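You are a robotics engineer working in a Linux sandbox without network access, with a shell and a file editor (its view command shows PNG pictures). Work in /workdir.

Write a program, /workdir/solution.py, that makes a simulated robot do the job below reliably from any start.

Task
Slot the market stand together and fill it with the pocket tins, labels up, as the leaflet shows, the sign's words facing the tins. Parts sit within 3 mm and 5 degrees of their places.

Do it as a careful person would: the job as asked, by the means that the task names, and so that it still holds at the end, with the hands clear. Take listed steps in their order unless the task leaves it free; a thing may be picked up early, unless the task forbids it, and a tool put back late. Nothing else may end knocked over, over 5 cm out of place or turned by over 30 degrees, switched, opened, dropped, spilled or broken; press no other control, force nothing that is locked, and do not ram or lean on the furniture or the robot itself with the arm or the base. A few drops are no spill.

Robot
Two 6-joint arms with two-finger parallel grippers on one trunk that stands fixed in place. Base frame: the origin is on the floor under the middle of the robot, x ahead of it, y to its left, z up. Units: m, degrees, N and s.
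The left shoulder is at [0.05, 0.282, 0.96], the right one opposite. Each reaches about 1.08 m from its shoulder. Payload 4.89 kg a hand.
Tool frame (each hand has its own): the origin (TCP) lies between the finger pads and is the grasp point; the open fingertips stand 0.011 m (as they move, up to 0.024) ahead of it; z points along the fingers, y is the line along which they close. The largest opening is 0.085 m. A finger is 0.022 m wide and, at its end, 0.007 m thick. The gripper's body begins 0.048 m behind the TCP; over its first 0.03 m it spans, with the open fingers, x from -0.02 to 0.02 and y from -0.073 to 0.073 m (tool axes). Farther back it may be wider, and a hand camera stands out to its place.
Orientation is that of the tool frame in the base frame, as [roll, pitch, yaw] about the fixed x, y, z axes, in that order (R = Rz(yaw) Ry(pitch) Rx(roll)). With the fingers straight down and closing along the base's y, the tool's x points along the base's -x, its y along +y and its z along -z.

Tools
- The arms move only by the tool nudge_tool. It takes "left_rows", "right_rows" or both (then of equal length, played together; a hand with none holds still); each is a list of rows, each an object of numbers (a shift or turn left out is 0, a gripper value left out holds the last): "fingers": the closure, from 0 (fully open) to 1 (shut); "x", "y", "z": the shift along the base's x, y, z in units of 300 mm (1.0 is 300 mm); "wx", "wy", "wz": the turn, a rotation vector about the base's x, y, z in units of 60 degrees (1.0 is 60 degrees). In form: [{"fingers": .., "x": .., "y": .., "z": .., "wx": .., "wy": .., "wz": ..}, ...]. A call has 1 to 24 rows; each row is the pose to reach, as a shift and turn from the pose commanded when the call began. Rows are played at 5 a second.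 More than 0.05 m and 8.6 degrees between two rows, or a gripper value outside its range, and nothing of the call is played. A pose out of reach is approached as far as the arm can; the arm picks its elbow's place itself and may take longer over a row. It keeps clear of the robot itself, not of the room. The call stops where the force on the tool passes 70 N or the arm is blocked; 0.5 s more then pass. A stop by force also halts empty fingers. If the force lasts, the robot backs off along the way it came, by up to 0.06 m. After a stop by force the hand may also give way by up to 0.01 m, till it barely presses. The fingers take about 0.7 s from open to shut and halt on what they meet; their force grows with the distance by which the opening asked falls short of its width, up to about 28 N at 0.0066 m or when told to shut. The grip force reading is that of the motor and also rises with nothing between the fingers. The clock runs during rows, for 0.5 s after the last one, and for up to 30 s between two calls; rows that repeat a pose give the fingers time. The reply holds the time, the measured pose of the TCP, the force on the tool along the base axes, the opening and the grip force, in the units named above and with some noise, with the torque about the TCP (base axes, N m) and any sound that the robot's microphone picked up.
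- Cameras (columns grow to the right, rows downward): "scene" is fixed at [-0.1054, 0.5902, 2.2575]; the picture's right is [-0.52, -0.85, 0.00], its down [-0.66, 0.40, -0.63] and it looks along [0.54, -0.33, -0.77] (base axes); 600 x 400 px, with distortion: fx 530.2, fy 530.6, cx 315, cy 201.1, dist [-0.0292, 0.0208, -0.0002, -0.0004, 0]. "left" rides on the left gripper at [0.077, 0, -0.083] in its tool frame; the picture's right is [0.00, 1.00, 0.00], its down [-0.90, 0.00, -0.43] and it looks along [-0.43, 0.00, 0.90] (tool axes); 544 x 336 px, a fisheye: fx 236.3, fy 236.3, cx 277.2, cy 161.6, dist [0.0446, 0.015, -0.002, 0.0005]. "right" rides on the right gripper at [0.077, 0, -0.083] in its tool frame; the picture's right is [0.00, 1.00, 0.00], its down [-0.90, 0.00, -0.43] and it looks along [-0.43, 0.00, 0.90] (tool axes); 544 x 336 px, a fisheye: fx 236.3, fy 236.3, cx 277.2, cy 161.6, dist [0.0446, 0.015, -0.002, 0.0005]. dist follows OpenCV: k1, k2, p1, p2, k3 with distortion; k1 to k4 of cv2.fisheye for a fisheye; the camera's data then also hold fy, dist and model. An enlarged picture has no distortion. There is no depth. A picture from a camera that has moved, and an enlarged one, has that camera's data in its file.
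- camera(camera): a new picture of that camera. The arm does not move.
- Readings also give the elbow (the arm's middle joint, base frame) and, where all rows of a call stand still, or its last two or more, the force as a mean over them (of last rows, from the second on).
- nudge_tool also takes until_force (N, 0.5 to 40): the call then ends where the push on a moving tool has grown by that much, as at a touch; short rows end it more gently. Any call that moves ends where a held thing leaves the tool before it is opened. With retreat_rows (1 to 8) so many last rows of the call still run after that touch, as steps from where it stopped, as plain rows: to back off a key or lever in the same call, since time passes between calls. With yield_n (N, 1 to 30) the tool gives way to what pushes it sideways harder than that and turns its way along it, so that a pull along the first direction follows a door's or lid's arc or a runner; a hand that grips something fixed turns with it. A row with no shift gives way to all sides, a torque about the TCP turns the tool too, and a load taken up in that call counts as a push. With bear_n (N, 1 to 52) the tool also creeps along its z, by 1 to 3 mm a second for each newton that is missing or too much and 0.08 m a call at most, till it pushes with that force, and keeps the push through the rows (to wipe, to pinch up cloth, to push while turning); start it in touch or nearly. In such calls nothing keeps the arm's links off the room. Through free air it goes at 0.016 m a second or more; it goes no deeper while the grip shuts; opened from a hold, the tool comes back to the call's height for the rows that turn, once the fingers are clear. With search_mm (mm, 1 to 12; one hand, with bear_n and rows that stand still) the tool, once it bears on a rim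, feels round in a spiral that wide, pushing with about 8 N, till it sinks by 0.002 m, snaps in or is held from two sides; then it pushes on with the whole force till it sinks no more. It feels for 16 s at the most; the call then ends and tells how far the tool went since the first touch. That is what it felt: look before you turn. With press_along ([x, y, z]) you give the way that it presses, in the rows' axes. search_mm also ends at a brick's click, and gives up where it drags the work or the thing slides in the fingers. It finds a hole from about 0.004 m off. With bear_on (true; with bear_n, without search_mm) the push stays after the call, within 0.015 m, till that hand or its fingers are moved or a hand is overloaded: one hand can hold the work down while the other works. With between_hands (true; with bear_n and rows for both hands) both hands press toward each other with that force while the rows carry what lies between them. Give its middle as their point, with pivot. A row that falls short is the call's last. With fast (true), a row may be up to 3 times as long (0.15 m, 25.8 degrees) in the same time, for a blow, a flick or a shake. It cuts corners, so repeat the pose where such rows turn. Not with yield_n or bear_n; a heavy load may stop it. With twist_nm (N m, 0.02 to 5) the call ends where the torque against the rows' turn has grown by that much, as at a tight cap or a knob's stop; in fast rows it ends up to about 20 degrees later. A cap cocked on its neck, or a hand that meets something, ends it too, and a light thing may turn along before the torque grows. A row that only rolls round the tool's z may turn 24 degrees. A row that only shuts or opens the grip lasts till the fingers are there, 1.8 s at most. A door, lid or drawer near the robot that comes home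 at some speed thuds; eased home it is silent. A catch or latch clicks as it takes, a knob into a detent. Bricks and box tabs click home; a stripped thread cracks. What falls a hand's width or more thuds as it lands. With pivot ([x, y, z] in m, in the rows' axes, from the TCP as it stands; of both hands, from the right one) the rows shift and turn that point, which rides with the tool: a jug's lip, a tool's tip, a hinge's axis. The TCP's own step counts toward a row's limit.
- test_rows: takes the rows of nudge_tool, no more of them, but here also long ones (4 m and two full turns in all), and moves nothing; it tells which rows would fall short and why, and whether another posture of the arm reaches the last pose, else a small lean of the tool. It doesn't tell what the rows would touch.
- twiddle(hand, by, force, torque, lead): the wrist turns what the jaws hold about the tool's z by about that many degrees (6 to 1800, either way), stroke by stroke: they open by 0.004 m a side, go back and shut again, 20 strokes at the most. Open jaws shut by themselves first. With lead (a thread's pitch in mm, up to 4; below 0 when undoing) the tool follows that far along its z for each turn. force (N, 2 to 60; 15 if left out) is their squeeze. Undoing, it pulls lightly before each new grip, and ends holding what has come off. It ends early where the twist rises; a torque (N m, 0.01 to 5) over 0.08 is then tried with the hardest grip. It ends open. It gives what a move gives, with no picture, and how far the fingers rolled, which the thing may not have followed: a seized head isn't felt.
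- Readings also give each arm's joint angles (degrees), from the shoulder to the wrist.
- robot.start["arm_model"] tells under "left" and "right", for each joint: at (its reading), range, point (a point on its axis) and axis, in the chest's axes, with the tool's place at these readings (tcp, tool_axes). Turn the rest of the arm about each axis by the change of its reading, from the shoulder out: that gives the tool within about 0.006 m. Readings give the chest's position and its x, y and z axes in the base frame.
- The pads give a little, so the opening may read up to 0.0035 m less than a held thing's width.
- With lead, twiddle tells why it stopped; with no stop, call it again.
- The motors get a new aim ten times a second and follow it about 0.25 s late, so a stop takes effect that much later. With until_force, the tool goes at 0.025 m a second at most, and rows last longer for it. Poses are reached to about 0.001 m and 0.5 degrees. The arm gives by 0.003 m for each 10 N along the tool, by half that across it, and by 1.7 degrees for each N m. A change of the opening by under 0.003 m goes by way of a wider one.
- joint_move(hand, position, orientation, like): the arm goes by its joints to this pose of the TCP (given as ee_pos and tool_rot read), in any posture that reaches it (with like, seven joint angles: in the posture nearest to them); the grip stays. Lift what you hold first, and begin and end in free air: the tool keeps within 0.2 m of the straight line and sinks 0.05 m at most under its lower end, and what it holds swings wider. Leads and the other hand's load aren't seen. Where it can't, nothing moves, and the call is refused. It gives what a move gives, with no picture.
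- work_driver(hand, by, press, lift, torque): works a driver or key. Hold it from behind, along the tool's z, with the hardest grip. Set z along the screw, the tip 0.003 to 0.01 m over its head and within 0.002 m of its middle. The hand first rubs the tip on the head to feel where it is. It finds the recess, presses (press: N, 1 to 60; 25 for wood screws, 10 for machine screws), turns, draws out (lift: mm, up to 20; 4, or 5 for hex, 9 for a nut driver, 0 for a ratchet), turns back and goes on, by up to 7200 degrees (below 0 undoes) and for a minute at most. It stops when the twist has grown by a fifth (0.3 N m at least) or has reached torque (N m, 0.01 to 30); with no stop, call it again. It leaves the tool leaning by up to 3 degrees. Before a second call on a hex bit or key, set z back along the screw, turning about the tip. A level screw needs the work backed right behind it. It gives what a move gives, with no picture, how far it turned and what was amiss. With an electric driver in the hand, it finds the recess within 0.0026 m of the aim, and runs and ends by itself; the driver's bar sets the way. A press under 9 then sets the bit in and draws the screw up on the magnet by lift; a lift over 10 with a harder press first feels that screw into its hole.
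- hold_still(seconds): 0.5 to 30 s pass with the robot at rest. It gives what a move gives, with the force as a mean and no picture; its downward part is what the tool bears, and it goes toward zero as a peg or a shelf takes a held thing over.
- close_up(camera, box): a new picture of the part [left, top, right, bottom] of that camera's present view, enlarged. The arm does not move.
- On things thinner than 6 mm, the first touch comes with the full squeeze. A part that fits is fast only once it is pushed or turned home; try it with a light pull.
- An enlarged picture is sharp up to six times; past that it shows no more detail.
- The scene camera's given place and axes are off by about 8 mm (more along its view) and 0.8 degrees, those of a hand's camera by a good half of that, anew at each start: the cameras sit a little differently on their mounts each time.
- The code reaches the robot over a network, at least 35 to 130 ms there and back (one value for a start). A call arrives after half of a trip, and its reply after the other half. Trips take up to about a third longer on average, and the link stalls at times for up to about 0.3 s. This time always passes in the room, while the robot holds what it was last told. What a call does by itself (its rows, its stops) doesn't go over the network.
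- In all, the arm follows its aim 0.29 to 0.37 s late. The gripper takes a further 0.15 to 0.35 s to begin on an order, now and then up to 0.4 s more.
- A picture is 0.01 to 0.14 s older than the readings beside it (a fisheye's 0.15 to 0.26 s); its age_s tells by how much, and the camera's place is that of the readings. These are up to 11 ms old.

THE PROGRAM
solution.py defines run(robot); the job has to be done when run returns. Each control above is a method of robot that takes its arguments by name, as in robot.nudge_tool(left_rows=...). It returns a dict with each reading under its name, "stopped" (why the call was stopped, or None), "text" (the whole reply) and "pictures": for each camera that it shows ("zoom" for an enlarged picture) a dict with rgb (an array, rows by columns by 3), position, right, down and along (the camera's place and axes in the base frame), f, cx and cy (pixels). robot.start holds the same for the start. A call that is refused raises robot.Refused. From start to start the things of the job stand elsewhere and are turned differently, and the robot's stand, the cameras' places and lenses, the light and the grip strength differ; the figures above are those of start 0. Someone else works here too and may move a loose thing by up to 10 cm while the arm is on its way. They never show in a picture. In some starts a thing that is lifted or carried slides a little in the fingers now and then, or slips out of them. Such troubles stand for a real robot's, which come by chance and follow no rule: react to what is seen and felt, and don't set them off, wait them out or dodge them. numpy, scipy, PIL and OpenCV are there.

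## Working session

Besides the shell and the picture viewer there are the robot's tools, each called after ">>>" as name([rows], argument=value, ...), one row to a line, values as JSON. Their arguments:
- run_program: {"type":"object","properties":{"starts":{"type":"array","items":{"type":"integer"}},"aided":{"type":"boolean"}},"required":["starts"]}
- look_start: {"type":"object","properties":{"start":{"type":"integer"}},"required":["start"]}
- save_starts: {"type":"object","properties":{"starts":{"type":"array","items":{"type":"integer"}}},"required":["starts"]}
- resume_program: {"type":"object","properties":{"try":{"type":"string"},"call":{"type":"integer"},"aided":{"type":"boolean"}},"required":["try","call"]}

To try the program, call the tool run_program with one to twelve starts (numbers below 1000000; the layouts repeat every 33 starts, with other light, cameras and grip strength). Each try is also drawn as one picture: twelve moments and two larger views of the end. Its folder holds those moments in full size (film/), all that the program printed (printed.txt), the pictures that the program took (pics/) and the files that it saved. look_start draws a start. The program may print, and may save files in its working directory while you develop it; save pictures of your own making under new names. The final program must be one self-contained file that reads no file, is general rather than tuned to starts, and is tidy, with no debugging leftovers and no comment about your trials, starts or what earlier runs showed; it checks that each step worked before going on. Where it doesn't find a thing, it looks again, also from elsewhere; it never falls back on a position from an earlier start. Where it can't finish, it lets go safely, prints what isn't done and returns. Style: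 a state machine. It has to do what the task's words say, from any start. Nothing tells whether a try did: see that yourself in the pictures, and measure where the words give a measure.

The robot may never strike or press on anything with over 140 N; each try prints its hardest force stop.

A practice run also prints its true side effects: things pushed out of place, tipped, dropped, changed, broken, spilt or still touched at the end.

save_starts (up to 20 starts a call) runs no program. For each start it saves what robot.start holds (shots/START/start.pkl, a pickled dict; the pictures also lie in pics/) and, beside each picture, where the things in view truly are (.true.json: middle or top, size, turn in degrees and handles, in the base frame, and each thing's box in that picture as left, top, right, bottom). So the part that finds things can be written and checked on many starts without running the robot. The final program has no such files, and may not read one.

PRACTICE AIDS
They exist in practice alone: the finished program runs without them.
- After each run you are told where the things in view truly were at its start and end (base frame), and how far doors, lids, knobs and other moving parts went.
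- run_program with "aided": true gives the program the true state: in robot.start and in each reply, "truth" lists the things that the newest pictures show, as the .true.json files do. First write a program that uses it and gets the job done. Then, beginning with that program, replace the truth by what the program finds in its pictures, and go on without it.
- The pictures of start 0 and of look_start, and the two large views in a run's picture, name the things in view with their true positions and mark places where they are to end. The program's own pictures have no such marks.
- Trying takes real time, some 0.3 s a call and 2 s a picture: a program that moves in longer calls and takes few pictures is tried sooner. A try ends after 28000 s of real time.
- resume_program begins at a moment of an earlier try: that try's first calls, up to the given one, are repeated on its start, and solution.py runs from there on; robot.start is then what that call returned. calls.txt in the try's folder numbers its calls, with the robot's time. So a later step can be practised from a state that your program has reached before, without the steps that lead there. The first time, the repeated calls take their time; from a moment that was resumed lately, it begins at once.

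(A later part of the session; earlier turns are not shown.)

```bash
cd /workdir && sed -n 341,700p src/f_job.py
```

```text
            arm.settle(tool)
        if not stopped or miss < 3 * MM:
            arm.set_fingers(0)
            log("closed", arm.opening * 1e3, arm.read("grip_force"), arm.force)  #dev
            if abs(arm.opening - shape.width(grip)) < 3.5 * MM:
                return centred(shape, inverse(pose) @ arm.pose, pad_offset)
        self.withdraw(arm, grip, PLAY[shape])
        return None

    def withdraw(self, arm, grip, play):
        self.holding &= arm is not self.arm
        arm.set_fingers(self.thing.shape.width(grip) + play)
        arm.follow([back(arm.target, standoff(self.thing.shape, grip))], length=0.015)

    def grasp(self):
        """Shut the hand on the thing, and lift it."""
        arm, thing = self.arm, self.thing
        grip = self.close_on(arm, thing.pose, self.grip)
        if grip is None:
            thing.failed.append(thing.pose @ self.grip)
            return self.lose_track()
        self.grip, self.origin, self.holding, self.looks = grip, arm.pose @ inverse(grip), True, 0
        arm.follow([shift(z=LIFT) @ arm.target], length=0.008)
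        log("lifted", arm.opening * 1e3, arm.force)  #dev
        return State.CARRY

    # Passing a thing that had fallen over to the other hand.

    def refit_swivel(self):
        """Find how far the thing has swivelled between the pads; gives the angle."""
        arm, thing = self.arm, self.thing
        thing.pose = arm.pose @ inverse(self.grip)
        view, tip = arm.look(thing.outline(0.03)), shift(z=fingertip(arm.opening) - 4 * MM)
        guesses = [arm.pose @ tip @ turn("y", swivel) @ inverse(self.grip @ tip) for swivel in range(-60, 61, 3)]
        fit = max((fit_pose(thing.shape, guess, [view], (2, 2, 2, 2, 2, 2), 3 * MM) for guess in guesses),
                  key=lambda fit: fit.merit)
        log("swivel", ps(inverse(thing.pose) @ fit.pose), "%.2f" % fit.support, fit.count)  #dev
        if thing.shape.round or not fit.good(0.65):
            return 0
        angle = gap_between(fit.pose, thing.pose)[1]
        thing.pose, self.grip = fit.pose, inverse(fit.pose) @ arm.pose
        return angle

    def offer(self):
        """Hold the thing out where the other hand can take it."""
        giver, taker = self.arm, self.other(self.arm)
        for attempt in range(3):
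            if not self.grasps_it():
                return State.RECOVER
            if self.refit_swivel() < 3 and attempt:
                return State.TAKE_OVER
            options = meetings(giver, taker, self.place, self.grip, self.fixed())
            untried = itertools.islice(options, 8 * (self.looks - 1), 60)
            reached = (take for _, pose, take in untried if self.travel(giver, pose @ self.grip))
            self.take = next(reached, None)
            log("offer", self.take is not None and (ps(giver.pose), ps(self.take)))  #dev
            if self.take is None:
                break
        return self.put_back()

    def take_over(self):
        """Take the thing with the other hand; the first lets go only once that grip is felt."""
        giver, taker, thing, held = self.arm, self.other(self.arm), self.thing, self.grip
        waiting = back(thing.pose @ self.take, standoff(thing.shape, self.take))
        if not self.travel(taker, waiting, open_width(thing.shape, self.take)):
            return self.put_back()
        view = taker.look(thing.outline(0.01))
        fit = fit_pose(thing.shape, thing.pose, [view], (2, 2, 2, 1, 1, 1), 3.5 * MM, giver.solids[:1])
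        log("take over", ps(inverse(thing.pose) @ fit.pose), "%.2f" % fit.support, fit.count)  #dev
        grip = self.close_on(taker, fit.pose if fit.good() else thing.pose, self.take)
        if grip is None:
            return State.CARRY
        self.arm, self.grip, self.origin, self.looks = taker, grip, thing.first_pose, 0
        self.withdraw(giver, held, PLAY[thing.shape])
        thing.pose = taker.pose @ inverse(grip)
        return State.CARRY

    # Putting it in its place.

    def over_place(self, height, aside=(0, 0)):
        """The tool's pose that holds the thing this high over its place."""
        return self.place.home() @ self.seat_pose @ shift(*aside, height) @ self.grip

    def put_back(self):
        """Give up on this grasp: the thing is to be set down where it was taken."""
        if isinstance(self.place, Rest):
            return State.FINISH
        self.thing.failed.append(self.origin @ self.grip)
        self.place, self.looks = Rest(self.thing.shape, self.origin), 0
        return State.CARRY

    def carry(self):
        """Bring the thing over its place, if it can be put in as it is held."""
        arm, place = self.arm, self.place
        if not self.grasps_it():
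            return State.RECOVER
        self.park(self.other(arm))
        cost, seat = best_put(arm, place, self.grip, self.fixed(), -2.5 * MM)
        if cost == np.inf and tilt_of(self.origin) > 30 and not isinstance(place, Rest) and self.looks < 3:
            self.looks += 1
            return State.OFFER
        if isinstance(place, Forks):
            seat = seat @ shift(x=-np.copysign(ASIDE, arm.outward(seat[:3, 3]) @ seat[:3, 0]))
        self.seat_pose, self.misses = inverse(place.home()) @ seat, []
        log("carry", place.name, round(cost, 1), ps(self.seat_pose))  #dev
        heights = place.depth + HOVER + np.array([0] if place.shape is TIN else [0.012, 0])
        if (cost < np.inf or isinstance(place, Rest)) and any(self.travel(arm, self.over_place(h)) for h in heights):
            return State.ALIGN
        return self.put_back()

    def second_view(self):
        """The other hand's view of the held thing and its place, as a list of one or none."""
        other, middle, view = self.other(self.arm), self.thing.middle - 0.025 * UP, None
        across = wrap(2 * (heading_of(self.thing.pose) + 90 - other.bearing(middle))) / 2
        for distance in (0.42, 0.55):
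            with contextlib.suppress(Halted):  # the robot keeps its arms apart by a measure of its own
                view = view or self.view(other, middle, np.clip(0.6 * across, -40, 40), 25, distance, 0.17)
        self.park(other)
        if view is None:
            return []
        view.blockers = self.arm.solids
        if not register(view, self.desk.stand, self.desk.solids(), 0.004 if other.calibrated else 0.02):
            return []
        register(view, [below.thing for below in self.place.below], self.desk.solids(), 0.002)
        return [view]

    def refit_grip(self, view):
        """Find how the thing lies between the pads, if it shows; its own hand sees a side or the sign only edge on."""
        arm, thing = self.arm, self.thing
        solids, known = self.desk.solids(thing), arm.pad_offset is not None
        fit = None if thing.shape in (SIDE, SIGN) else find_in_hand(thing.shape, self.grip, [view], solids, known)
        if not fit or (thing.shape is SHELF and fit.support < 0.78):
            fit = find_in_hand(thing.shape, self.grip, [view, *self.second_view()], solids, known)
        distance, angle = gap_between(fit.pose, view.tool @ inverse(self.grip))
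        log("in hand", ps(self.grip @ inverse(view.tool) @ fit.pose), np.round(fit.shares, 2) * 100, fit.count, "pad", arm.name, "%.1f" % (1e3 * (inverse(view.tool) @ fit.pose)[1, 3]))  #dev
        if not fit.good(0.5, 20) or max(fit.shares) < 0.65:
            return False
        arm.pad_offset = (inverse(view.tool) @ fit.pose)[1, 3]
        if thing.shape is TIN and distance < 3 * MM and angle < 5:
            self.grip = centred(TIN, self.grip, arm.pad_offset)
        else:
            self.grip, thing.pose = inverse(fit.pose) @ view.tool, fit.pose
        return True

    def refit_stand(self, view):
        """Put the stand where a view has it, which makes up for the arm's own error; false if it seems to be gone."""
        fit = fit_together(view, self.desk.stand, self.desk.solids(), 5 * MM, np.eye(3)[:2])
        log("stand", fit and (ps(fit.pose), "%.2f" % fit.support, fit.count))  #dev
        if fit and fit.good():
            self.desk.move_stand(fit.pose @ self.desk.plinth.pose)
        return not fit or fit.good(0.5, 20)

    def refit_supports(self, views):
        """Find how the things under the place sit within their play."""
        for support in (below.thing for below in self.place.below if below.shape is not PLINTH):
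            sigma = (1, 1, 0, 0.4, 0, 0.2) if support.shape is SIDE else (1, 1, 0, 0, 0, 0.3)
            fit = fit_pose(support.shape, support.pose, views, sigma, 2 * MM, self.desk.solids(support))
            log("  support", ps(inverse(support.pose) @ fit.pose), np.round(fit.shares, 2) * 100, fit.count)  #dev
            if fit.good():
                support.pose = fit.pose

    def align(self):
        """Look at the thing over its place, and bring it straight above."""
        arm, thing, place = self.arm, self.thing, self.place
        if not self.grasps_it():
            return State.RECOVER
        self.looks += 1
        if self.looks > 9 or (len(self.misses) > 2 * PECKS and not isinstance(place, Rest)):
            return self.put_back()
        if isinstance(place, Forks):  # to look past the sign at the slots
            arm.follow([shift(x=-0.035) @ self.over_place(place.depth + HOVER)], length=0.012)
        thing.pose, before = arm.pose @ inverse(self.grip), self.over_place(0)
        view = arm.look(np.vstack([thing.outline(0.03), carry(place.home(), thing.shape.skin)]))
        if place.below and not self.refit_stand(view) and self.looks == 1 and self.follow_stand(arm):
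            return State.CARRY
        self.refit_supports([view])
        self.refit_grip(view)
        distance, angle = gap_between(before, self.over_place(0))
        if distance > 8 * MM or angle > 6:
            return State.CARRY
        arm.settle(self.over_place(place.depth + HOVER / 2))
        return State.SEAT

    def offset(self):
        """Where the held thing is, in its own axes: across its place, and how high over it."""
        return (self.arm.pose - self.over_place(0))[:3, 3] @ (self.place.home() @ self.seat_pose)[:3, :3]

    def raised(self, height):
        """The arm's present aim, moved along the way in which the thing enters."""
        return shift(*height * (self.place.home() @ self.seat_pose)[:3, 2]) @ self.arm.target

    def lower(self, force, **options):
        """Lower the thing till it meets this force; tells whether it is then in its place."""
        self.arm.feel(self.raised(-self.offset()[2] - 3 * MM), force, 1.5 * MM, **options)
        log("peck", self.offset() * 1e3, np.degrees(rotation_between(self.over_place(0), self.arm.pose)), self.arm.force)  #dev
        return self.offset()[2] < (4 * MM if self.place.shape is TIN else 3 * MM)

    def insert(self):
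        """Lower the thing, harder once it has entered; tells whether it can then be let go."""
        arm, thing, place = self.arm, self.thing, self.place
        if thing.shape is SIDE:
            return self.lower(10, yield_n=2)
        if not isinstance(place, Forks):
            return self.lower(4) or (self.offset()[2] < place.depth - 4 * MM and self.lower(8))
        standing = place.depth - 7 * MM  # a leaning sign wedges before it is down, and rights itself when let go
        self.lower(4)
        if standing < self.offset()[2] < place.depth - 2.5 * MM:
            self.lower(7)
        if self.offset()[2] > standing or not self.grasps_it():
            return False
        thing.pose = arm.pose @ inverse(self.grip)
        seen = self.refit_grip(arm.look(thing.outline(0.03)))  # an end that is held up swivels the sign unfelt
        log("ends", place.notches(thing.pose)[:, 2] * 1e3, seen)  #dev
        return seen and place.notches(thing.pose)[:, 2].max() < standing

    def seat(self):
        """Lower the thing into its place; if it stops short, try a little beside."""
        arm, place = self.arm, self.place
        for _ in range(PECKS):
            if self.misses:
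                arm.creep(self.over_place(place.depth + 3 * MM, next_aim(self.misses, SLACK[place.shape])))
            seated = self.insert()
            if not self.grasps_it():
                return State.RECOVER
            if seated:
                return State.RELEASE
            self.misses.append(self.offset()[:2])
            on_rim = abs(self.offset()[2] - place.depth) < 3 * MM
            if on_rim and place.shape in (TIN, SHELF) and (len(self.misses) >= 2 * PECKS or isinstance(place, Rest)):
                return State.RELEASE  # it lies steady where it is, and can be taken up again
            arm.follow([self.raised(max(place.depth - self.offset()[2], 0) + 3 * MM)], length=0.008)
            if not on_rim:
                break  # it may have swivelled or slid in the fingers
        arm.follow([self.raised(HOVER / 2)], length=0.008)
        return State.ALIGN

    def release(self):
        self.thing.pose = self.arm.pose @ inverse(self.grip)
        self.withdraw(self.arm, self.grip, RELEASE_PLAY)
        return State.CHOOSE if isinstance(self.place, Rest) else State.VERIFY

    def slide(self):
        """Push the sign along by its end till its notches drop over the sides, which lean along a little."""
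        sign, solids = self.thing, self.fixed(self.thing)
        along = self.place.notches(sign.pose)[:, 0].mean()
        end = np.copysign(1, along)
        cost, tool, arm = min(((*best_push(arm, sign, end, solids), arm) for arm in self.arms if arm.calibrated),
                              key=lambda option: option[0])
        outward, self.arm = end * sign.pose[:3, 0], arm
        log("slide", arm.name, "%.1f" % cost, self.place.notches(sign.pose).ravel() * 1e3, ps(inverse(sign.pose) @ tool))  #dev
        beside = shift(*0.012 * outward) @ tool
        self.park(self.other(arm))
        if cost == np.inf or not self.travel(arm, back(beside, 0.05), 0):
            return self.lose_track()
        arm.settle(beside)
        arm.settle(shift(*2 * MM * outward) @ tool)
        arm.feel(shift(*-(abs(along) + 5 * MM) * outward - 8 * MM * UP) @ tool, 2.5, 0.8 * MM)
        log("pushed", arm.reading["stopped"], carry(inverse(sign.pose), arm.pose[:3, 3]) * 1e3, arm.force)  #dev
        arm.follow([beside, back(beside, 0.05)], length=0.008)
        return State.VERIFY

    def verify(self):
        """Look, from several sides if need be, whether the thing that was let go sits in its place."""
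        arm, thing, place = self.arm, self.thing, self.place
        small, solids = thing.shape is TIN, self.desk.solids(thing)
        distance, radius = (0.19, 0.05) if small else (0.3, 0.14)
        upright = place.home() @ turn("z", heading_of(self.seat_pose))
        cocked = [shift(z=place.rise / 2) @ upright @ turn("y", roll) for roll in (-4, 4)]
        guesses = [upright, placed(upright, thing.pose[:3, 3]), *cocked, shift(z=place.rise) @ upright]
        views = [arm.look(thing.outline(0.02))]
        for swing in (None, 0, 50, -50) if small else (0, 50, -50):
            view = swing is not None and self.view(arm, thing.middle, swing, 15, distance, radius)
            views = views[-1:] + [view] if view else views
            if thing.shape is SIGN:
                self.refit_supports(views)
            fit = best_fit(thing.shape, guesses, views, (3, 3, 3, 5, 5, 0 if small else 2), 4 * MM, solids)
            pose = faced(fit.pose, views[-1], solids) if thing.shape is SIGN else fit.pose
            log("verify", ps(inverse(place.home()) @ pose), np.round(fit.shares, 2) * 100, fit.count)  #dev
            if fit.good(0.5) and place.holds(pose):
                place.fill(thing)
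                return State.CHOOSE
            if fit.good() and place.cradles(pose):
                break
        if not fit.good(0.5):
            return self.lose_track()
        thing.pose = pose
        return State.CHOOSE

    # When things go wrong, and the end.

    def recover(self):
        """After a move was stopped or a thing was lost: back off, and see what the hand still holds."""
        arm, self.halted = self.halted, None
        self.halts += 1
        if self.holding and not self.grasps_it():
            self.thing.pose, self.holding = self.arm.pose @ inverse(self.grip), False
            self.arm.play(steps(self.arm.target, back(self.arm.target, standoff(self.thing.shape, self.grip)), 0.015))
            return self.lose_track()
        if self.halts > MOST_HALTS:
            return State.FINISH
        if arm:
            arm.play(steps(arm.target, shift(z=0.03) @ arm.target, 0.01))
        if not self.desk.surveyed:
            return State.CALIBRATE
        return State.CARRY if self.holding else State.CHOOSE

    def review(self):
        """Look the whole stand over once more."""
        point = carry(self.desk.plinth.pose, (0, 0, 0.07))
        views = [view for view in (self.view(self.arm, point, swing, 20, 0.33, 0.17) for swing in (-20, 20)) if view]
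        views = [view for view in views if register(view, self.desk.stand, self.desk.solids(), 0.004)]
        doubted = []
        for place in self.desk.places:
            thing = place.thing
            sigma = (2, 2, 2, 3, 3, 0 if thing.shape is TIN else 1)
            fit = fit_pose(thing.shape, thing.pose, views, sigma, 3 * MM, self.desk.solids(thing))
            log("review", place.name, ps(inverse(place.home()) @ fit.pose), np.round(fit.shares, 2) * 100, fit.count, place.holds(fit.pose), level=2 - (fit.support < 0.6 or not place.holds(fit.pose)))  #dev
            if fit.shares and (max(fit.shares) < 0.45 or not place.holds(fit.pose)):
                doubted.append(place)
        self.doubted = [place for place in doubted if place.shape in (SIDE, SHELF)]
        for place in doubted:
            if place not in self.doubted:
                place.empty()
        return State.FINISH if doubted == self.doubted else State.CHOOSE

    def finish(self):
        """Set down whatever is still held, and clear the hands."""
        if self.holding:
            lowest = carry(self.arm.target @ inverse(self.grip), self.thing.shape.skin)[:, 2].min()
            self.arm.feel(shift(z=DESK_Z - lowest) @ self.arm.target, 4, 0.005)
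            self.thing.pose = self.arm.pose @ inverse(self.grip)
            with contextlib.suppress(Halted):
                self.withdraw(self.arm, self.grip, RELEASE_PLAY)
        for arm in self.arms:
            with contextlib.suppress(Halted):
                self.park(arm)
        return State.REPORT

    def report(self):
        undone = [place.name for place in self.desk.places if not place.thing or place in self.doubted]
        print("Not done: " + ", ".join(undone) if undone else "The stand is assembled and filled.")
        return State.DONE


def run(robot):
    job = Job(robot)
    while job.state is not State.DONE:
        job.step()
```

```bash
cd /workdir && cat off.py && cat hook.py && cat ed.py && ls runs | tail -30 && cat src/e_plan.py
```

```text
from dev import *
import dev,glob,re
from PIL import Image
class Run:
    def __init__(s,name):
        s.dir=sorted(glob.glob('/workdir/runs/%s*'%name))[-1]; d=pickle.load(open(s.dir+'/record.pkl','rb')); s.calls,s.snaps=d['calls'],d['snaps']
        files=sorted(glob.glob(s.dir+'/pics/*_zoom.png')); zs=[i for i,c in enumerate(s.calls) if c[0]=='close_up']
        s.files=dict(zip(zs,files[-len(zs):] if zs else []))
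    def job(s,call=1e9): return restore([x for x in s.snaps if x[0]<=call][-1][2],None)
    def view(s,i):
        name=s.calls[i][1]['camera']; arm=[a for a in s.job().arms if a.name==name][0]
        pic=dict(s.calls[i][2]['pictures']['zoom']); pic['rgb']=np.array(Image.open(s.files[i]).convert('RGB'))
        arm.reading=next(c[2] for c in s.calls[:i][::-1] if c[0]=='start' or name+'_rows' in c[1])
        if hasattr(arm,'mount'): return View(pic,inverse(arm.desk)@camera_pose(pic)@inverse(arm.mount),arm.eye,arm.opening)
        return View(pic,arm.pose,arm.eye,arm.opening)
def overlay(view,items,solids=(),sc=1):
    im=cv2.resize(view.rgb,None,fx=sc,fy=sc,interpolation=cv2.INTER_CUBIC) if sc!=1 else view.rgb.copy()
    for shape,pose in items:
        index,found,_,st,scale=view.match(shape,pose,0.8*MM,solids); px=view.project(carry(pose,shape.points[index]))[0]
        ok=(st>0)&(np.linalg.norm(px-found,axis=1)<np.maximum(1.2,.6*MM*scale))
        for p,o in zip(px,ok): cv2.circle(im,tuple((((p+.5)*sc-.5)*16).astype(int)),18,(0,80,255) if o else (255,0,0),-1,cv2.LINE_AA,4)
    return im[::-1,::-1]
def crop(view,im,point,half,sc=1):
    c=view.project(np.array([point]))[0][0]; c=((view.size-1-c)+.5)*sc
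    return cv2.getRectSubPix(np.ascontiguousarray(im),(2*half,2*half),tuple(map(float,c)))
def sheet(ims,cols,name='pics/m.png',sc=1):
    ims=[cv2.resize(np.ascontiguousarray(i),None,fx=sc,fy=sc,interpolation=cv2.INTER_AREA) for i in ims]
    while len(ims)%cols: ims.append(ims[0]*0)
    cv2.imwrite(name,np.vstack([np.hstack(ims[i:i+cols]) for i in range(0,len(ims),cols)])[...,::-1])


# ======== development hooks
import pickle, time, sys, os, base64, zlib
np.set_printoptions(precision=1, suppress=True, linewidth=220)
LOG = []; VERBOSE = 0; CALLS = []; SNAPS = []
def ps(T): return '%s %s' % ((T[:3, 3] * 1e3).round(1), Rotation.from_matrix(T[:3, :3]).as_euler('xyz', degrees=True).round(1))
def log(*a, level=1):
    t = next((c[2]['time_s'] for c in CALLS[::-1] if 'time_s' in c[2]), 0)
    line = '%d %.0fs ' % (len(CALLS) - 1, t) + ' '.join(str(x) for x in a)
    LOG.append((level, line))
    if level <= VERBOSE: print(line)
def slim(r):
    r = dict(r)
    if 'pictures' in r: r['pictures'] = {k: {a: b for a, b in p.items() if a != 'rgb'} for k, p in r['pictures'].items()}
    return r
class Recorder:
    def __init__(s, robot): s.r = robot; s.start = robot.start; s.Refused = robot.Refused; CALLS.append(('start', {}, slim(robot.start)))
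    def __getattr__(s, name):
        def call(**k):
            r = getattr(s.r, name)(**k); CALLS.append((name, k, slim(r)))
            if r.get('stopped'): log('stopped:', r['stopped'], level=2)
            if 'heard' in r.get('text', ''): log('SOUND', [l for l in r['text'].split('\n') if 'heard' in l], level=1)
            return r
        return call
def snapshot(job):
    r = job.robot; job.robot = None
    for a in job.arms: a.robot = None
    class P(pickle.Pickler):
        def persistent_id(s, o):
            if isinstance(o, Shape): return ('shape', o.name)
            if isinstance(o, State): return ('state', o.name)
            if isinstance(o, type) and o.__name__ in globals() and globals()[o.__name__] is o and o.__module__ == Job.__module__: return ('class', o.__name__)
        def reducer_override(s, o):
            if isinstance(o, View): return (int, ())
            return NotImplemented
    import io; f = io.BytesIO(); P(f, 2).dump(job)
    job.robot = r
    for a in job.arms: a.robot = r
    return f.getvalue()
def restore(data, robot):
    class U(pickle.Unpickler):
        def persistent_load(s, i):
            if i[0] == 'shape': return next(v for v in globals().values() if isinstance(v, Shape) and v.name == i[1])
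            return State[i[1]] if i[0] == 'state' else globals()[i[1]]
    import io; job = U(io.BytesIO(data)).load(); job.robot = robot
    for a in job.arms: a.robot = robot; a.__dict__.setdefault('pad_offset', None)  # DEFAULTS
    for t in job.desk.things + [job.thing] * bool(job.thing): t.__dict__.setdefault('failed', [])
    return job
RESUME = None
def experiment(job): pass
def run(robot):
    robot = Recorder(robot); t0 = time.process_time()
    try:
        job = restore(zlib.decompress(base64.b64decode(RESUME)), robot) if RESUME else Job(robot)
        globals()['JOB'] = job
        while job.state is not State.DONE:
            try: SNAPS.append((len(CALLS) - 1, job.state.name, snapshot(job)))
            except Exception as e: log('no snapshot', repr(e), level=0)
            log('==', job.state.name, level=1)
            job.step()
        SNAPS.append((len(CALLS) - 1, job.state.name, snapshot(job)))
        experiment(job)
    finally:
        log('cpu %.0f s' % (time.process_time() - t0), level=0)
        if getattr(robot.r, 'offline', 0) is not True:
            pickle.dump(dict(calls=CALLS, snaps=SNAPS, resume=RESUME), open('record.pkl', 'wb'))
            open('log.txt', 'w').write('\n'.join('%d|%s' % l for l in LOG) + '\n')
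def sub(path, old, new, count=1):
    path='/workdir/src/'+{'a':'a_geometry','b':'b_vision','c':'c_arm','d':'d_world','e':'e_plan','f':'f_job'}[path]+'.py'
    s=open(path).read(); assert old in s, (path, old[:60]); open(path,'w').write(s.replace(old,new,count))
def between(path, a, b, new):
    path='/workdir/src/'+{'a':'a_geometry','b':'b_vision','c':'c_arm','d':'d_world','e':'e_plan','f':'f_job'}[path]+'.py'
    s=open(path).read(); i=s.index(a); j=s.index(b,i); open(path,'w').write(s[:i]+new+s[j:])
033_start318
033_start319
033_start320
033_start321
033_start322
033_start323
034_start324
034_start325
034_start326
034_start327
034_start328
034_start329
034_start330
034_start331
034_start332
034_start335
034_start344
034_start347
035_start328
035_start347
035_start363
035_start364
035_start365
035_start366
035_start368
035_start377
035_start380
035_start393
035_start401
035_start410
# ---------------------------------------------------------------- choosing a grasp

LIFT = 0.04
HOVER = 0.022  # how high over its place's mouth a thing is brought
PLAY = {SIDE: 0.018, SHELF: 0.012, SIGN: 0.02, TIN: 0.016}  # how much wider than the thing the hand opens
RELEASE_PLAY = 0.007
LEAN_COST = 2.0
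LEANS = {SIDE: (0,), SHELF: (0, 2, 4, 6), SIGN: (0, 2, 4, 6, 7, 8, 9, 10, 12, 14), TIN: (0,)}


def back(tool, distance):
    return tool @ shift(z=-distance)


def standoff(shape, grip):
    """How far the hand has to draw back along its fingers to be clear of the thing."""
    x, _, z = carry(inverse(grip), shape.skin).T
    return max(0.05, 0.04 - z[np.abs(x) < 0.022].min())


def open_width(shape, grip):
    return min(shape.width(grip) + PLAY[shape], FULL_OPENING)


def pinch(x, heading, tilt, width, height):
    """A grip from above on something that lies flat, with the fingertips' lowest corner at a height (all in mm)."""
    z = height + 11 * np.sin(np.radians(abs(tilt)))
    return shift(x * MM, 0, z * MM) @ hand_pose(heading, tilt) @ shift(z=-fingertip(width * MM))


def fallen_options(shape):
    """Ways to pick up a thing that has fallen over, from which it has to be passed to the other hand."""
    for heading, tilt, face in itertools.product((0, 180), (0, -12, 12, -25, 25), (1, -1)):
        cost, over = 0.3 * abs(tilt), turn("x", -90 * face)
        if shape is SIDE:
            yield cost, shift(0, -face * 4.5 * MM, 38.5 * MM) @ over @ pinch(-13, heading, tilt, 77, 1.2)
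        elif shape is SIGN:
            for x in (0, -20, 20, -40, 40):
                yield cost + 0.1 * abs(x), shift(0, -face * 3 * MM, 31 * MM) @ over @ pinch(x, heading, tilt, 62, 1)
        elif shape is SHELF and face > 0 and heading == 0:
            for x in (-30, 30, -15, 15, 0):
                yield cost, shift(z=11 * MM) @ turn("x", 180) @ pinch(x, 0, tilt, 52, 1.5)
        elif shape is TIN and face > 0:
            yield cost, shift(0, -20 * MM, 9.5 * MM) @ over @ pinch(0, heading, tilt, 19, 14)
            if heading == 0:
                yield cost, shift(z=19 * MM) @ turn("x", 180) @ pinch(0, 0, tilt, 40, 6)


def grip_options(shape):
    """Ways to hold a thing: what each costs, and the tool's pose in the thing's frame."""
    tip = fingertip(np.ptp(shape.spans[1]))
    for heading, tilt in itertools.product((0, 180), range(-65, 66, 5)):
        hand, sine, cosine = hand_pose(heading, tilt), abs(np.sin(np.radians(tilt))), np.cos(np.radians(tilt))
        if shape is TIN and heading == 0 and abs(tilt) <= 45:
            edge = np.clip(0.2 * tilt, -6, 6) * MM
            for cost, height in ((0, 7 * MM), (3, 11 * MM)):
                height += (11 * MM - abs(edge)) * sine
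                yield cost + 0.1 * abs(tilt - 10), shift(z=height) @ hand @ shift(-edge, 0, -tip)
        elif shape is SIDE and abs(tilt) <= 45:
            for x, z in itertools.product((25, 45), (58, 64, 70, 82)):
                yield 0.1 * abs(tilt - 15) + 0.25 * (z - 58) + 0.5 * (x - 25), shift(x * MM, 0, z * MM) @ hand
        elif shape is SHELF and heading == 0 and abs(tilt) <= 55:
            for x in (0, -15, 15, -30, 30):
                yield 0.1 * (abs(tilt) + abs(x)), shift(x * MM, 0, tip * cosine + 11 * MM * sine - 4 * MM) @ hand
                if abs(tilt) <= 25:  # for a shelf that has no room under it
                    yield 8 + 0.1 * (abs(tilt) + abs(x)), pinch(x, 0, tilt, 52, 1.5)
        elif shape is SIGN:
            for x, z in itertools.product(range(-100, 101, 20), (30, 38, 46, 52, 58)):
                yield 0.06 * (abs(tilt) + abs(x)) + 0.2 * (z - 30), shift(x * MM, 0, z * MM) @ hand


@functools.lru_cache(maxsize=None)
def grips(shape, options=grip_options):
    """The grips in which only the pads touch the thing, cheapest first."""
    clear = [(cost, grip) for cost, grip in options(shape) if clearance(
        carry(grip, bare_hand(min(shape.width(grip) + 0.012, FULL_OPENING))), [Solid(shape.boxes)]) > 3 * MM]
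    return sorted(clear, key=lambda option: option[0])


def centred(shape, grip, pad_offset):
    """A grip once the fingers have shut: they centre the thing, and close along one of its axes."""
    if shape.round and shape.closing_axis(grip) != 2:
        grip = turn("z", -heading_of(grip)) @ grip
    axis = shape.closing_axis(grip)
    line, closing = np.eye(3)[axis], grip[:3, 1] * np.sign(grip[axis, 1])
    position = grip[:3, 3] + line * (shape.spans[axis].mean() - grip[axis, 3])
    return placed(twist(np.r_[0, 0, 0, np.cross(closing, line)]) @ grip, position) @ shift(y=-pad_offset)


def find_in_hand(shape, grip, views, solids, pads_known):
    """The fit of a held thing, which may have slid or swivelled between the pads; the holder's view comes first."""
    tool, sigma = views[0].tool, (3, 0.5, 3, 0.3, 4, 0.3)
    tools = [tool @ shift(y=y * MM) for y in ((0,) if pads_known else range(-3, 4))]
    fit = best_fit(shape, [at @ inverse(grip) for at in tools], views, sigma, 1.2 * MM, solids)
    if fit.support > 0.78:
        return fit
    drop, fits = 0.01 + 0.3 * np.ptp(shape.skin[:, 2]), []
    for at, swivels in itertools.product(tools[1::2] or tools, np.arange(-32.5, 33, 2.5).reshape(9, 3)):
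        turns = [at @ turn("y", swivel) @ inverse(grip) for swivel in swivels]
        for guess in scan(shape, turns, views[-1:], (-0.01, -drop), (0.01, 0.008), 1.5 * MM, 2, fit.pose[:3, [0, 2]].T):
            guess = fit_pose(shape, guess, views[-1:], sigma, 2.5 * MM, solids).pose
            fits.append(fit_pose(shape, guess, views, sigma, 1.2 * MM, solids))
    other = max(fits, key=lambda fit: fit.merit, default=fit)
    return other if other.support > fit.support + 0.1 and other.count > fit.count else fit


def leaning(place, lean):
    """A place's pose, tipped toward the robot about the line at which the thing enters."""
    home = place.home()
    pivot = home[:3, 3] + (place.depth - 5 * MM if place.shape is SIGN else 5 * MM) * UP
    return shift(*pivot) @ turn("y", -lean) @ shift(*-pivot) @ home


def strain(arm, poses, opening, solids, margin=0.8 * MM):
    """What it costs the arm to pass these poses, the first being the one at work; infinite if it can't."""
    if any(arm.posture(pose, 150)[0] < SPARE_REACH + 2 * MM for pose in poses):
        return np.inf
    rooms = []
    for pose in poses:
        rooms.append(arm.room(pose, bare_hand(opening), solids))
        if rooms[-1][1] < margin:
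            return np.inf
    spares, frees = np.array(rooms).T
    twisted = abs(wrap(heading_of(poses[0]) - arm.bearing(poses[0][:3, 3])))
    tight = max(0, 0.006 - frees[1:].min()) + max(0, 0.8 * MM - frees[0])
    return 120 * max(0, 0.04 - spares.min()) + 1500 * tight + 30 * (0.03 - frees[-1]) + 0.01 * twisted


def best_pick(arm, thing, grip, solids):
    """The cost and the tool's pose of the best way to take a thing with this grip."""
    options, clear = [], standoff(thing.shape, grip)
    for spin in SPINS[thing.shape]:
        tool = thing.pose @ turn("z", spin) @ grip
        poses = [tool, back(tool, 0.008), back(tool, 0.025), back(tool, clear), shift(z=LIFT) @ tool]
        gaps = [gap_between(tool, failed) for failed in thing.failed]
        repeats = sum(distance < 0.015 and angle < 20 for distance, angle in gaps)
        options.append((8 * repeats + strain(arm, poses, open_width(thing.shape, grip), solids), tool))
    return min(options, key=lambda option: option[0])


def best_put(arm, place, grip, solids, margin=0.8 * MM):
    """The cost and the thing's pose of the best way to fill a place with this grip."""
    best, clear = (np.inf, place.home()), standoff(place.shape, grip)
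    for lean, spin in itertools.product(LEANS[place.shape], SPINS[place.shape]):
        if LEAN_COST * lean < best[0]:
            seat = leaning(place, lean) @ turn("z", spin)
            tool = seat @ grip
            poses = [tool, back(tool, 0.008), seat @ shift(z=place.depth + HOVER) @ grip, back(tool, clear)]
            cost = LEAN_COST * lean + strain(arm, poses, place.shape.width(grip) + RELEASE_PLAY, solids, margin)
            best = min(best, (cost, seat), key=lambda option: option[0])
    return best


def plan_grasp(arm, thing, place, solids, limit=np.inf):
    """The cost and the tool's pose of the best grasp for bringing a thing to a place, if any costs under the limit."""
    best = None
    for cost, grip in grips(thing.shape):
        if cost < limit:
            more, tool = best_pick(arm, thing, grip, solids)
            cost += more
        if cost < limit:
            cost += best_put(arm, place, grip, solids)[0]
        if cost < limit:
            limit, best = cost, tool
    return limit, best


def takes(taker, place, held, solids):
    """The grips, with their costs, that keep clear of the hand that holds the thing and can put it in its place."""
    shape = place.shape
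    hand = [Solid(hand_boxes(open_width(shape, held)), back(held, way)) for way in (0, 0.025)]
    for cost, grip in grips(shape):
        bulk = bare_hand(open_width(shape, grip))
        free = [take for take in (turn("z", spin) @ grip for spin in SPINS[shape])
                if all(clearance(carry(back(take, way), bulk), hand) > 6 * MM for way in (0, 0.025, 0.05))]
        more = best_put(taker, place, grip, solids)[0] if free else np.inf
        yield from ((cost + more, take) for take in free[::max(1, len(free) // 2)] if more < np.inf)


def meetings(giver, taker, place, held, solids):
    """Ways to pass a thing to the hand that will place it, best first: cost, the thing's pose and the taker's grip."""
    shape, options = place.shape, []
    choice = [(cost, take, back(take, standoff(shape, take)))
              for cost, take in itertools.islice(takes(taker, place, held, solids), 10)]
    leans = [(0, 0), *itertools.product(range(0, 360, 30), (25, 50, 75, 95))]
    for lean, roll, x, z in itertools.product(leans, range(0, 360, 30), (0.72, 0.6), (0.2, 0.28)):
        tool = inverse(giver.desk) @ placed(hand_pose(*lean) @ turn("z", roll), (x, 0, giver.desk[2, 3] + z))
        pose = tool @ inverse(held)
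        for cost, take, waiting in choice if giver.posture(tool, 150)[0] > 0.02 else ():
            if all(taker.posture(pose @ grip, 150)[0] > 0.02 for grip in (take, waiting)):
                rising = 2 + tool[2, 2] + (pose @ take)[2, 2]
                exposed = 0.5 + z - x  # low over the desk is safest
                options.append((cost + 20 * exposed + 4 * rising, pose, take, waiting))
    for cost, pose, take, waiting in sorted(options, key=lambda option: option[0]):
        links = Solid(cubes(giver.posture(pose @ held)[1], LINK_RADIUS + 0.02))
        hand, bulk = Solid(hand_boxes(FULL_OPENING), pose @ held), bare_hand(FULL_OPENING)
        if (giver.room(pose @ held, loaded_hand(shape, held), solids)[1] > 0.025
                and all(taker.room(pose @ grip, bulk, [*solids, links, giver.berth])[1] > 0.015
                        and clearance(taker.posture(pose @ grip)[1], [hand], 0.1) > LINK_RADIUS + 0.02
                        for grip in (take, waiting))):
            yield cost, pose, take


def plan_rescue(giver, taker, thing, place, solids):
    """The cost and the tool's pose of the best grasp on a fallen thing from which it can be passed on."""
    picks = [(cost + more, tool, grip) for cost, grip in grips(thing.shape, fallen_options)
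             for more, tool in [best_pick(giver, thing, grip, solids)] if more < np.inf]
    for cost, tool, grip in sorted(picks, key=lambda pick: pick[0])[:6]:
        for more, _, _ in meetings(giver, taker, place, grip, solids):
            return cost + more, tool
    return np.inf, None


def best_push(arm, sign, end, solids):
    """The cost and the tool's pose of the best way to touch an end of the sign with the edge of the shut fingers."""
    options = []
    for inward, lean, tilt in itertools.product((1, -1), range(-45, 46, 15), (20, 0)):
        hand = turn("x", lean) @ hand_pose(90 + 90 * end * inward, inward * tilt)
        tool = sign.pose @ shift(end * 114 * MM, 0, 42 * MM) @ hand @ shift(inward * 11 * MM, 0, -fingertip(0))
        pushed, beside = (shift(*end * way * sign.pose[:3, 0]) @ tool for way in (-0.012, 0.012))
        cost = strain(arm, [shift(z=-8 * MM) @ pushed, beside, back(beside, 0.05)], 0, solids)
        options.append((cost + 0.03 * abs(lean) - 0.1 * tilt, tool))
    return min(options, key=lambda option: option[0])


def drags(arms, shelf, place, solids):
    """Ways to pull a shelf into the open with shut fingers in a pocket: the arm, the tool's pose and the shift."""
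    ways = [shelf.pose[:3, :2] @ (x, y) for x, y in itertools.product((0, -0.03, 0.03), (-0.02, 0.02, -0.04, 0.04, 0))]
    for way in sorted(filter(np.any, ways), key=np.linalg.norm):
        moved = Thing(SHELF, shift(*way) @ shelf.pose)
        if clearance(carry(shift(z=2 * MM) @ moved.pose, SHELF.skin), solids) < 0:
            continue
        if all(plan_grasp(arm, moved, place, solids)[1] is None for arm in arms):
            continue
        way = way + 0.01 * unit(way)  # the fingers first cross the pocket
        for tilt, heading, arm in itertools.product((0, 15, 30), range(0, 360, 45), arms):
            tool = shelf.pose @ pinch(0, heading, tilt, 0, POCKET_FLOOR / MM + 1)
            if strain(arm, [tool, shift(*way) @ tool, back(tool, 0.05)], 0, solids, 3 * MM) < np.inf:
                yield arm, tool, way


def next_aim(misses, slack):
    """The sideways offset at which a thing most likely goes in, given those at which it did not."""
    cell = 0.2 * MM
    grid = np.stack(np.meshgrid(*[np.arange(-15, 16) * cell] * 2, indexing="ij"), -1)
    belief = (1 + np.sum((grid / (0.7 * MM + 0.6 * np.array(slack))) ** 2, 2)) ** -3.0
    for miss in misses:
        belief *= 1 - 0.8 * np.exp(-np.sum(((grid - miss) / slack) ** 4, 2))
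    spread = np.hypot(0.6 * np.array(slack), 0.3 * MM) / cell
    chance = cv2.GaussianBlur(belief, (0, 0), spread[1], sigmaY=spread[0], borderType=cv2.BORDER_CONSTANT)
    return grid[np.unravel_index(chance.argmax(), chance.shape)]
```

```bash
cd /workdir && cat src/c_arm.py; cat _t.py; cat _v.py; ls shots | head -50
```

```text
# ---------------------------------------------------------------- the arms

LINK_RADIUS, BERTH = 0.06, 0.19
ROWS_PER_CALL, ROW_SHIFT, ROW_TURN = 21, 0.3, 60
SETTLED = 1.4 * MM


class Halted(Exception):
    """A move through free air was stopped."""

    def __init__(self, arm, reason):
        super().__init__(reason)
        self.arm = arm


@functools.lru_cache(maxsize=None)
def hand_skin(opening_mm):
    boxes = hand_boxes(opening_mm * MM)
    fine = boxes[:, 1, 2] > -0.04  # the fingers and their links, which must not straddle a thin board
    return np.vstack([skin(boxes[fine], 5.5 * MM), skin(boxes[~fine], 13 * MM)])


def bare_hand(opening):
    """Points on the hand, in the tool frame."""
    return hand_skin(round(opening / MM))


def loaded_hand(shape, grip):
    """Points on the hand and on the thing that it holds, in the tool frame."""
    return np.vstack([bare_hand(shape.width(grip)), carry(inverse(grip), shape.skin)])


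def steps(start, end, length=0.04, angle=7.5):
    """Poses along the straight way from start (left out) to end."""
    distance, degrees = gap_between(start, end)
    count = max(1, int(np.ceil(max(distance / length, degrees / angle))))
    move, rotation = end[:3, 3] - start[:3, 3], rotation_between(start, end)
    return [placed(twist(np.r_[0, 0, 0, part * rotation]) @ start, start[:3, 3] + part * move)
            for part in np.arange(1, count + 1) / count]


class Arm:
    """One arm with its hand's camera. Each arm keeps its own measure of where the desk frame is."""

    def __init__(self, robot, name):
        def length(vector, axis):
            return np.linalg.norm(np.cross(vector, axis))

        self.robot, self.name, self.reading = robot, name, robot.start
        model, chest = robot.start["arm_model"][name], np.array(robot.start["chest position"])
        joints, tcp = np.array(model["point"]), np.array(model["tcp"])
        across, fingers = np.array(model["axis"][1]), np.array(model["tool_axes"][2])
        self.base = chest + joints[0]
        self.upper, self.fore = length(joints[3] - joints[1], across), length(joints[4] - joints[3], across)
        self.link, self.hand = length(joints[6] - joints[5], fingers), (tcp - joints[5]) @ fingers
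        self.offset = (joints[5] - joints[0]) @ across
        self.lens = {key: value for key, value in robot.start["pictures"][name].items() if key != "rgb"}
        self.aim = self.measured()
        self.eye, self.desk, self.calibrated = inverse(self.aim) @ camera_pose(self.lens), np.eye(4), False
        self.pad_offset = None  # how far along the tool's y the camera sees the middle between the pads

    # What the arm reads.

    def read(self, key):
        return np.array(self.reading[f"{self.name}_{key}"], float)

    def measured(self):
        return placed(turn("xyz", self.read("tool_rot")), self.read("ee_pos"))

    @property
    def pose(self):
        return inverse(self.desk) @ self.measured()

    @property
    def target(self):
        """The pose that the arm was last told to take."""
        return inverse(self.desk) @ self.aim

    @property
    def opening(self):
        return float(np.clip(self.read("grip_width"), 0, FULL_OPENING))

    @property
    def force(self):
        return self.read("force") @ self.desk[:3, :3]

    # Where the arm can go.

    def outward(self, position):
        """The level direction from the arm's base to a position."""
        return unit((position - carry(inverse(self.desk), self.base)) * (1, 1, 0))

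    def bearing(self, position):
        x, y, _ = self.outward(position)
        return np.degrees(np.arctan2(y, x))

    def posture(self, pose, wrist_limit=168):
        """The reach left to spare at a pose (below zero if it can't be taken), and points along the links."""
        x, y, z, position = (self.desk @ pose)[:3].T
        wrist = position - self.hand * z - self.base
        radius = np.hypot(*wrist[:2])
        if radius < 0.24:
            return -MM, None
        angle = np.arctan2(wrist[1], wrist[0]) - np.arcsin(self.offset / radius)
        across = np.array([-np.sin(angle), np.cos(angle), 0])
        link = np.cross(z, across)
        bend = np.linalg.norm(link) + 1e-9
        link /= bend
        end = wrist - self.link * link - self.offset * across
        span = np.linalg.norm(end)
        spare = self.upper + self.fore - span
        if spare < 0 or span < 0.25 or bend < 0.3 or abs(np.arctan2(link @ y, -link @ x)) > np.radians(wrist_limit):
            return min(spare, -MM), None
        along = (self.upper ** 2 - self.fore ** 2 + span ** 2) / (2 * span)
        elbow = (along * end + np.sqrt(self.upper ** 2 - along ** 2) * np.cross(end, across)) / span
        links = np.vstack([np.linspace(elbow, end, 6), np.linspace(end, wrist - self.link * link, 3)[1:], wrist])
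        return spare, carry(inverse(self.desk), links + self.base)

    @property
    def solids(self):
        """The hand and, roughly, the links, where they now are."""
        links = self.posture(self.pose)[1]
        boxes = [] if links is None else [Solid(cubes(links, LINK_RADIUS))]
        return [Solid(hand_boxes(self.opening), self.pose), *boxes]

    @property
    def berth(self):
        """The room round the upper arm that the robot keeps the other arm out of."""
        return Solid(cubes(carry(inverse(self.desk), np.linspace(self.base, self.read("elbow"), 4)), BERTH))

    def room(self, pose, bulk, solids):
        """The spare reach, and the clearance of the links and of the hand's bulk (points in the tool frame)."""
        spare, links = self.posture(pose)
        if spare < SPARE_REACH:
            return spare, -1.0
        return spare, min(clearance(carry(pose, bulk), solids), clearance(links, solids, 0.1) - LINK_RADIUS)

    def route(self, start, goal, bulk, solids, margin=0.018):
        """Corners of a clear way to the goal, the lowest that is found; None if there is none."""
        ends = [(end[:3, 3], self.room(end, bulk, solids)[1]) for end in (start, goal)]

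        def clear(a, b):
            for pose in steps(a, b, 0.015, 5)[::-1]:
                near_ends = (max(free, -0.05) - 1.5 * MM + 0.2 * np.linalg.norm(pose[:3, 3] - at) for at, free in ends)
                if self.room(pose, bulk, solids)[1] < min(margin, *near_ends):
                    return False
            return True

        def raised(pose, height, pull):
            return shift(*(max(height - pose[2, 3], 0) * UP - pull * self.outward(pose[:3, 3]))) @ pose

        if self.posture(goal)[0] < SPARE_REACH:
            return None
        if clear(start, goal):
            return [goal]
        lowest = min(start[2, 3], goal[2, 3])
        for height in lowest + np.array([0.03, 0.06, 0.09, 0.12, 0.16, 0.2, 0.25, 0.3]):
            pulls = (0, 0.03, 0.07, 0.14)
            firsts = [p for p in (raised(start, height, pull) for pull in pulls) if clear(start, p)]
            lasts = [p for p in (raised(goal, height, pull) for pull in pulls) if firsts and clear(goal, p)]
            for first, last in itertools.product(firsts, lasts):
                if clear(first, last):
                    return [first, last, goal]
            for (first, last), swing in itertools.product(zip(firsts, lasts), (0, -45, 45)):
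                middle = (first[:3, 3] + last[:3, 3]) / 2
                neutral = placed(hand_pose(self.bearing(middle) + swing, 20), middle)
                if clear(first, neutral) and clear(neutral, last):
                    return [first, neutral, last, goal]
        return self.route(start, goal, bulk, solids, margin / 2) if margin > 0.005 else None

    def vantages(self, point, heading, tilt, distance, bulk, solids):
        """Free poses from which the camera looks at a point, beginning with the nearest to the one asked for."""
        aside = np.cross(self.outward(point), UP)
        changes = itertools.product((0, 0.04, 0.08, 0.13), (0, -20, 20, -40, 40, -65, 65, -90, 90), range(0, 50, 7))
        for farther, swing, lean in sorted(changes, key=lambda change: np.abs(change) @ (250, 0.6, 1)):
            pose = twist(np.r_[0, 0, 0, np.radians(lean) * aside]) @ hand_pose(heading + swing, tilt)
            pose = placed(pose, point - carry(pose @ self.eye, (0, 0, distance + farther)))
            spare, free = self.room(pose, bulk, solids)
            if spare > 0.015 and free > 0.02 and (pose @ self.eye)[2, 2] < -0.4:
                yield pose

    # Moving.

    def play(self, poses, opening=None, **options):
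        """Play poses as rows; gives the reason if the move was stopped. The fingers narrow first, or widen last."""
        grips = [{}] * len(poses)
        if opening is not None:
            first = len(poses) - 3 if opening > self.opening else 0
            grips[first:] = [{"fingers": float(np.clip(1 - opening / FULL_OPENING, 0, 1))}] * len(poses[first:])
        for first in range(0, len(poses), ROWS_PER_CALL):
            aims = [self.desk @ pose for pose in poses[first:first + ROWS_PER_CALL]]
            moves = [np.r_[(aim - self.aim)[:3, 3] / ROW_SHIFT, np.degrees(rotation_between(self.aim, aim)) / ROW_TURN]
                     for aim in aims]
            rows = [dict(zip(("x", "y", "z", "wx", "wy", "wz"), move.tolist()), **grip)
                    for move, grip in zip(moves, grips[first:])]
            self.reading = self.robot.nudge_tool(**{f"{self.name}_rows": rows}, **options)
            stopped = self.reading["stopped"]
            if not stopped and "as far as the arm can" in self.reading["text"]:
                stopped = gap_between(self.measured(), aims[-1])[0] > 2.5 * MM and "the rows fell short"
            if stopped:
                self.aim = self.stopped_aim([self.aim, *aims], stopped)
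                return stopped
            self.aim = self.measured() if options.keys() & {"yield_n", "bear_n"} else aims[-1]
        return None

    def stopped_aim(self, aims, reason):
        """What the arm is told to hold after a stop: a pose on the rows' line, or else the one it has."""
        measured = self.measured()
        if "row's line" not in reason:
            return measured
        line = [pose for a, b in zip(aims, aims[1:]) for pose in [a, *steps(a, b, 0.2 * MM, 0.1)]]
        return min(line, key=lambda pose: gap_between(pose, measured)[0])

    def follow(self, corners, opening=None, length=0.04):
        """Go through free air by these corners and come to rest."""
        poses = [self.target]
        for corner in corners:
            poses += steps(poses[-1], corner, length)
            poses.append(corner)
        stopped = self.play(poses[1:] + [corners[-1]], opening)
        if stopped:
            raise Halted(self, stopped)

    def creep(self, *corners):
        """A short, slow move, after which the order held is checked against where the hand is; gives the miss."""
        self.follow(corners, length=0.006)
        miss = gap_between(self.aim, self.measured())[0]
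        share = 0.3 if miss < SETTLED else 0.85
        change = twist(np.r_[0, 0, 0, 0.3 * rotation_between(self.aim, self.measured())])
        self.aim = placed(change @ self.aim, ((1 - share) * self.aim + share * self.measured())[:3, 3])
        return miss

    def settle(self, goal):
        """Creep to a pose in free air, again if the hand ends up beside it."""
        for _ in range(3):
            if self.creep(goal) < SETTLED:
                break

    def feel(self, goal, force, length, **options):
        """Move toward a goal until something resists; tells whether something did."""
        return self.play(steps(self.target, goal, length, 1) + [goal], until_force=force, **options)

    def set_fingers(self, opening):
        self.play([self.target] * 3, opening)

    # Looking.

    def look(self, points):
        """An enlarged picture that holds these points."""
        local = carry(inverse(self.pose @ self.eye), points)
        flat = np.clip(local[:, :2] / np.maximum(local[:, 2:], 0.02), -1.3, 1.3)
        half = np.clip(np.ptp(flat, axis=0).max() / 2 + 0.04, 0.2, 1.1)
        u, v = np.clip((flat.min(0) + flat.max(0)) / 2, (half - 1.4, -0.6), (1.4 - half, 0.6))
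        corners = distort(self.lens, np.array([[u - half, v, 1], [u + half, v, 1]]))
        box = [corners[0, 0], corners[:, 1].mean() - 8, corners[1, 0], corners[:, 1].mean() + 8]
        picture = self.robot.close_up(camera=self.name, box=[int(round(b)) for b in box])["pictures"]["zoom"]
        return View(picture, self.pose, self.eye, self.opening)

    def calibrate(self, sightings, plinth):
        """Find the camera's true seat and the desk frame from views of the plinth, each with its pose as fitted."""
        matches = []
        for view, pose in sightings:
            index, found, normals, strength, _ = view.match(PLINTH, pose, 0.8 * MM)
            seen = strength > 0
            matches.append((view, PLINTH.points[index[seen]], found[seen], normals[seen]))

        def changes(x):
            return self.eye @ twist(x[:6]), twist(np.r_[x[6:9], 0, 0, x[9]])

        def errors(x):
            eye, desk = changes(x)
            parts = [x[:6] / 0.02]
            for view, points, found, normals in matches:
                local = carry(inverse(view.tool @ eye) @ desk @ plinth, points)
                parts.append(np.sum((view.centre + view.f * local[:, :2] / local[:, 2:] - found) * normals, 1))
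            return np.concatenate(parts)

        rough = least_squares(errors, np.zeros(10), x_scale=0.01).x
        result = least_squares(errors, rough, x_scale=0.01, loss="cauchy", f_scale=0.4)
        self.calibrated = np.median(np.abs(result.fun)) < 0.6
        log(self.name, "calibration", result.x[:3] * 1e3, np.degrees(result.x[3:6]), "residual %.2f" % np.median(np.abs(result.fun)))  #dev
        if self.calibrated:
            self.eye, desk = changes(result.x)
            self.desk = self.desk @ desk
        return self.calibrated


from off import *
r=Run('035_start364')
P=shift(0.2007,0.010,DESK_Z+0.003)@turn('z',-8.7)@turn('y',28)
zs,ys=np.arange(0.36,-0.02,-0.0008),np.arange(0.24,-0.24,-0.0008)
Z,Y=np.meshgrid(zs,ys,indexing='ij'); pl=carry(P,np.stack([0*Z,Y,Z],-1))
ims=[]
def marks(im):
    for y in (-0.21,0.21): cv2.line(im,(int(round((0.24-y)/.0008)),0),(int(round((0.24-y)/.0008)),40),(255,0,0),1); cv2.line(im,(int(round((0.24-y)/.0008)),455),(int(round((0.24-y)/.0008)),480),(255,0,0),1)
    for z in (0,0.297): cv2.line(im,(0,int(round((0.36-z)/.0008))),(30,int(round((0.36-z)/.0008))),(255,0,0),1)
    return im
for i in (12,21,191):
    v=r.view(i); px=v.project(pl)[0]; ims.append(marks(cv2.remap(v.rgb,px[...,0].astype('f4'),px[...,1].astype('f4'),cv2.INTER_LINEAR).copy()))
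pic=r.calls[0][2]['pictures']['scene']; rgb=np.array(Image.open(sorted(glob.glob(r.dir+'/pics/*scene.png'))[0]).convert('RGB'))
px=distort(pic,carry(inverse(camera_pose(pic))@r.job().arms[0].desk,pl)); ims.append(marks(sample(rgb,px).copy()))
sheet(ims,2)
import glob,re,numpy as np
for kind in ('side','shelf','tin'):
    V=[]
    for d in sorted(glob.glob('runs/02[1456]*')+glob.glob('runs/030*')):
        cur=None
        for l in open(d+'/log.txt'):
            if ' carry ' in l: cur=l
            if ' verify ' in l and cur and kind in cur:
                v=[[float(x) for x in g.split()] for g in re.findall(r'\[([-0-9. e]+)\]',l)]
                if abs(v[0][2])<3: V.append(v[0]+v[1])
    V=np.array(V); V[:,5]=(V[:,5]+90)%180-90
    print(kind,len(V),'mean',V.mean(0).round(2),'sd',V.std(0).round(2),'max',abs(V).max(0).round(1))
from off import *
r=Run('030_start202'); job=r.job(328); t=job.thing; v=r.view(329); v2=r.view(331); S=job.desk.solids(t)
for reach in (4,8):
  for ax,dg in zip("xxxyyyy",(0,-5,5,-4,4,-8,8)):
    g=t.pose@shift(*t.shape.middle)@turn(ax,dg)@shift(*-t.shape.middle)
    f=fit_pose(t.shape,g,[v],(6,6,6,5,5,5),reach*MM,S); f2=fit_pose(t.shape,f.pose,[v,v2],(3,3,3,3,3,3),2*MM,S); f3=fit_pose(t.shape,f.pose,[v,v2],(3,3,3,3,3,3),5*MM,S)
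    print(reach,ax,dg,ps(f.pose),'%.2f'%f.support,f.count,'|',np.array(f2.shares)*100,np.array(f3.shares)*100,ps(f3.pose))
sheet([overlay(v,[(t.shape,f3.pose)],S),overlay(v2,[(t.shape,f3.pose)],S)],2)
0
1
10
11
12
13
14
15
16
17
18
19
2
20
21
22
23
24
25
26
27
28
29
3
30
31
32
33
34
35
36
37
38
39
4
5
6
7
8
9
```

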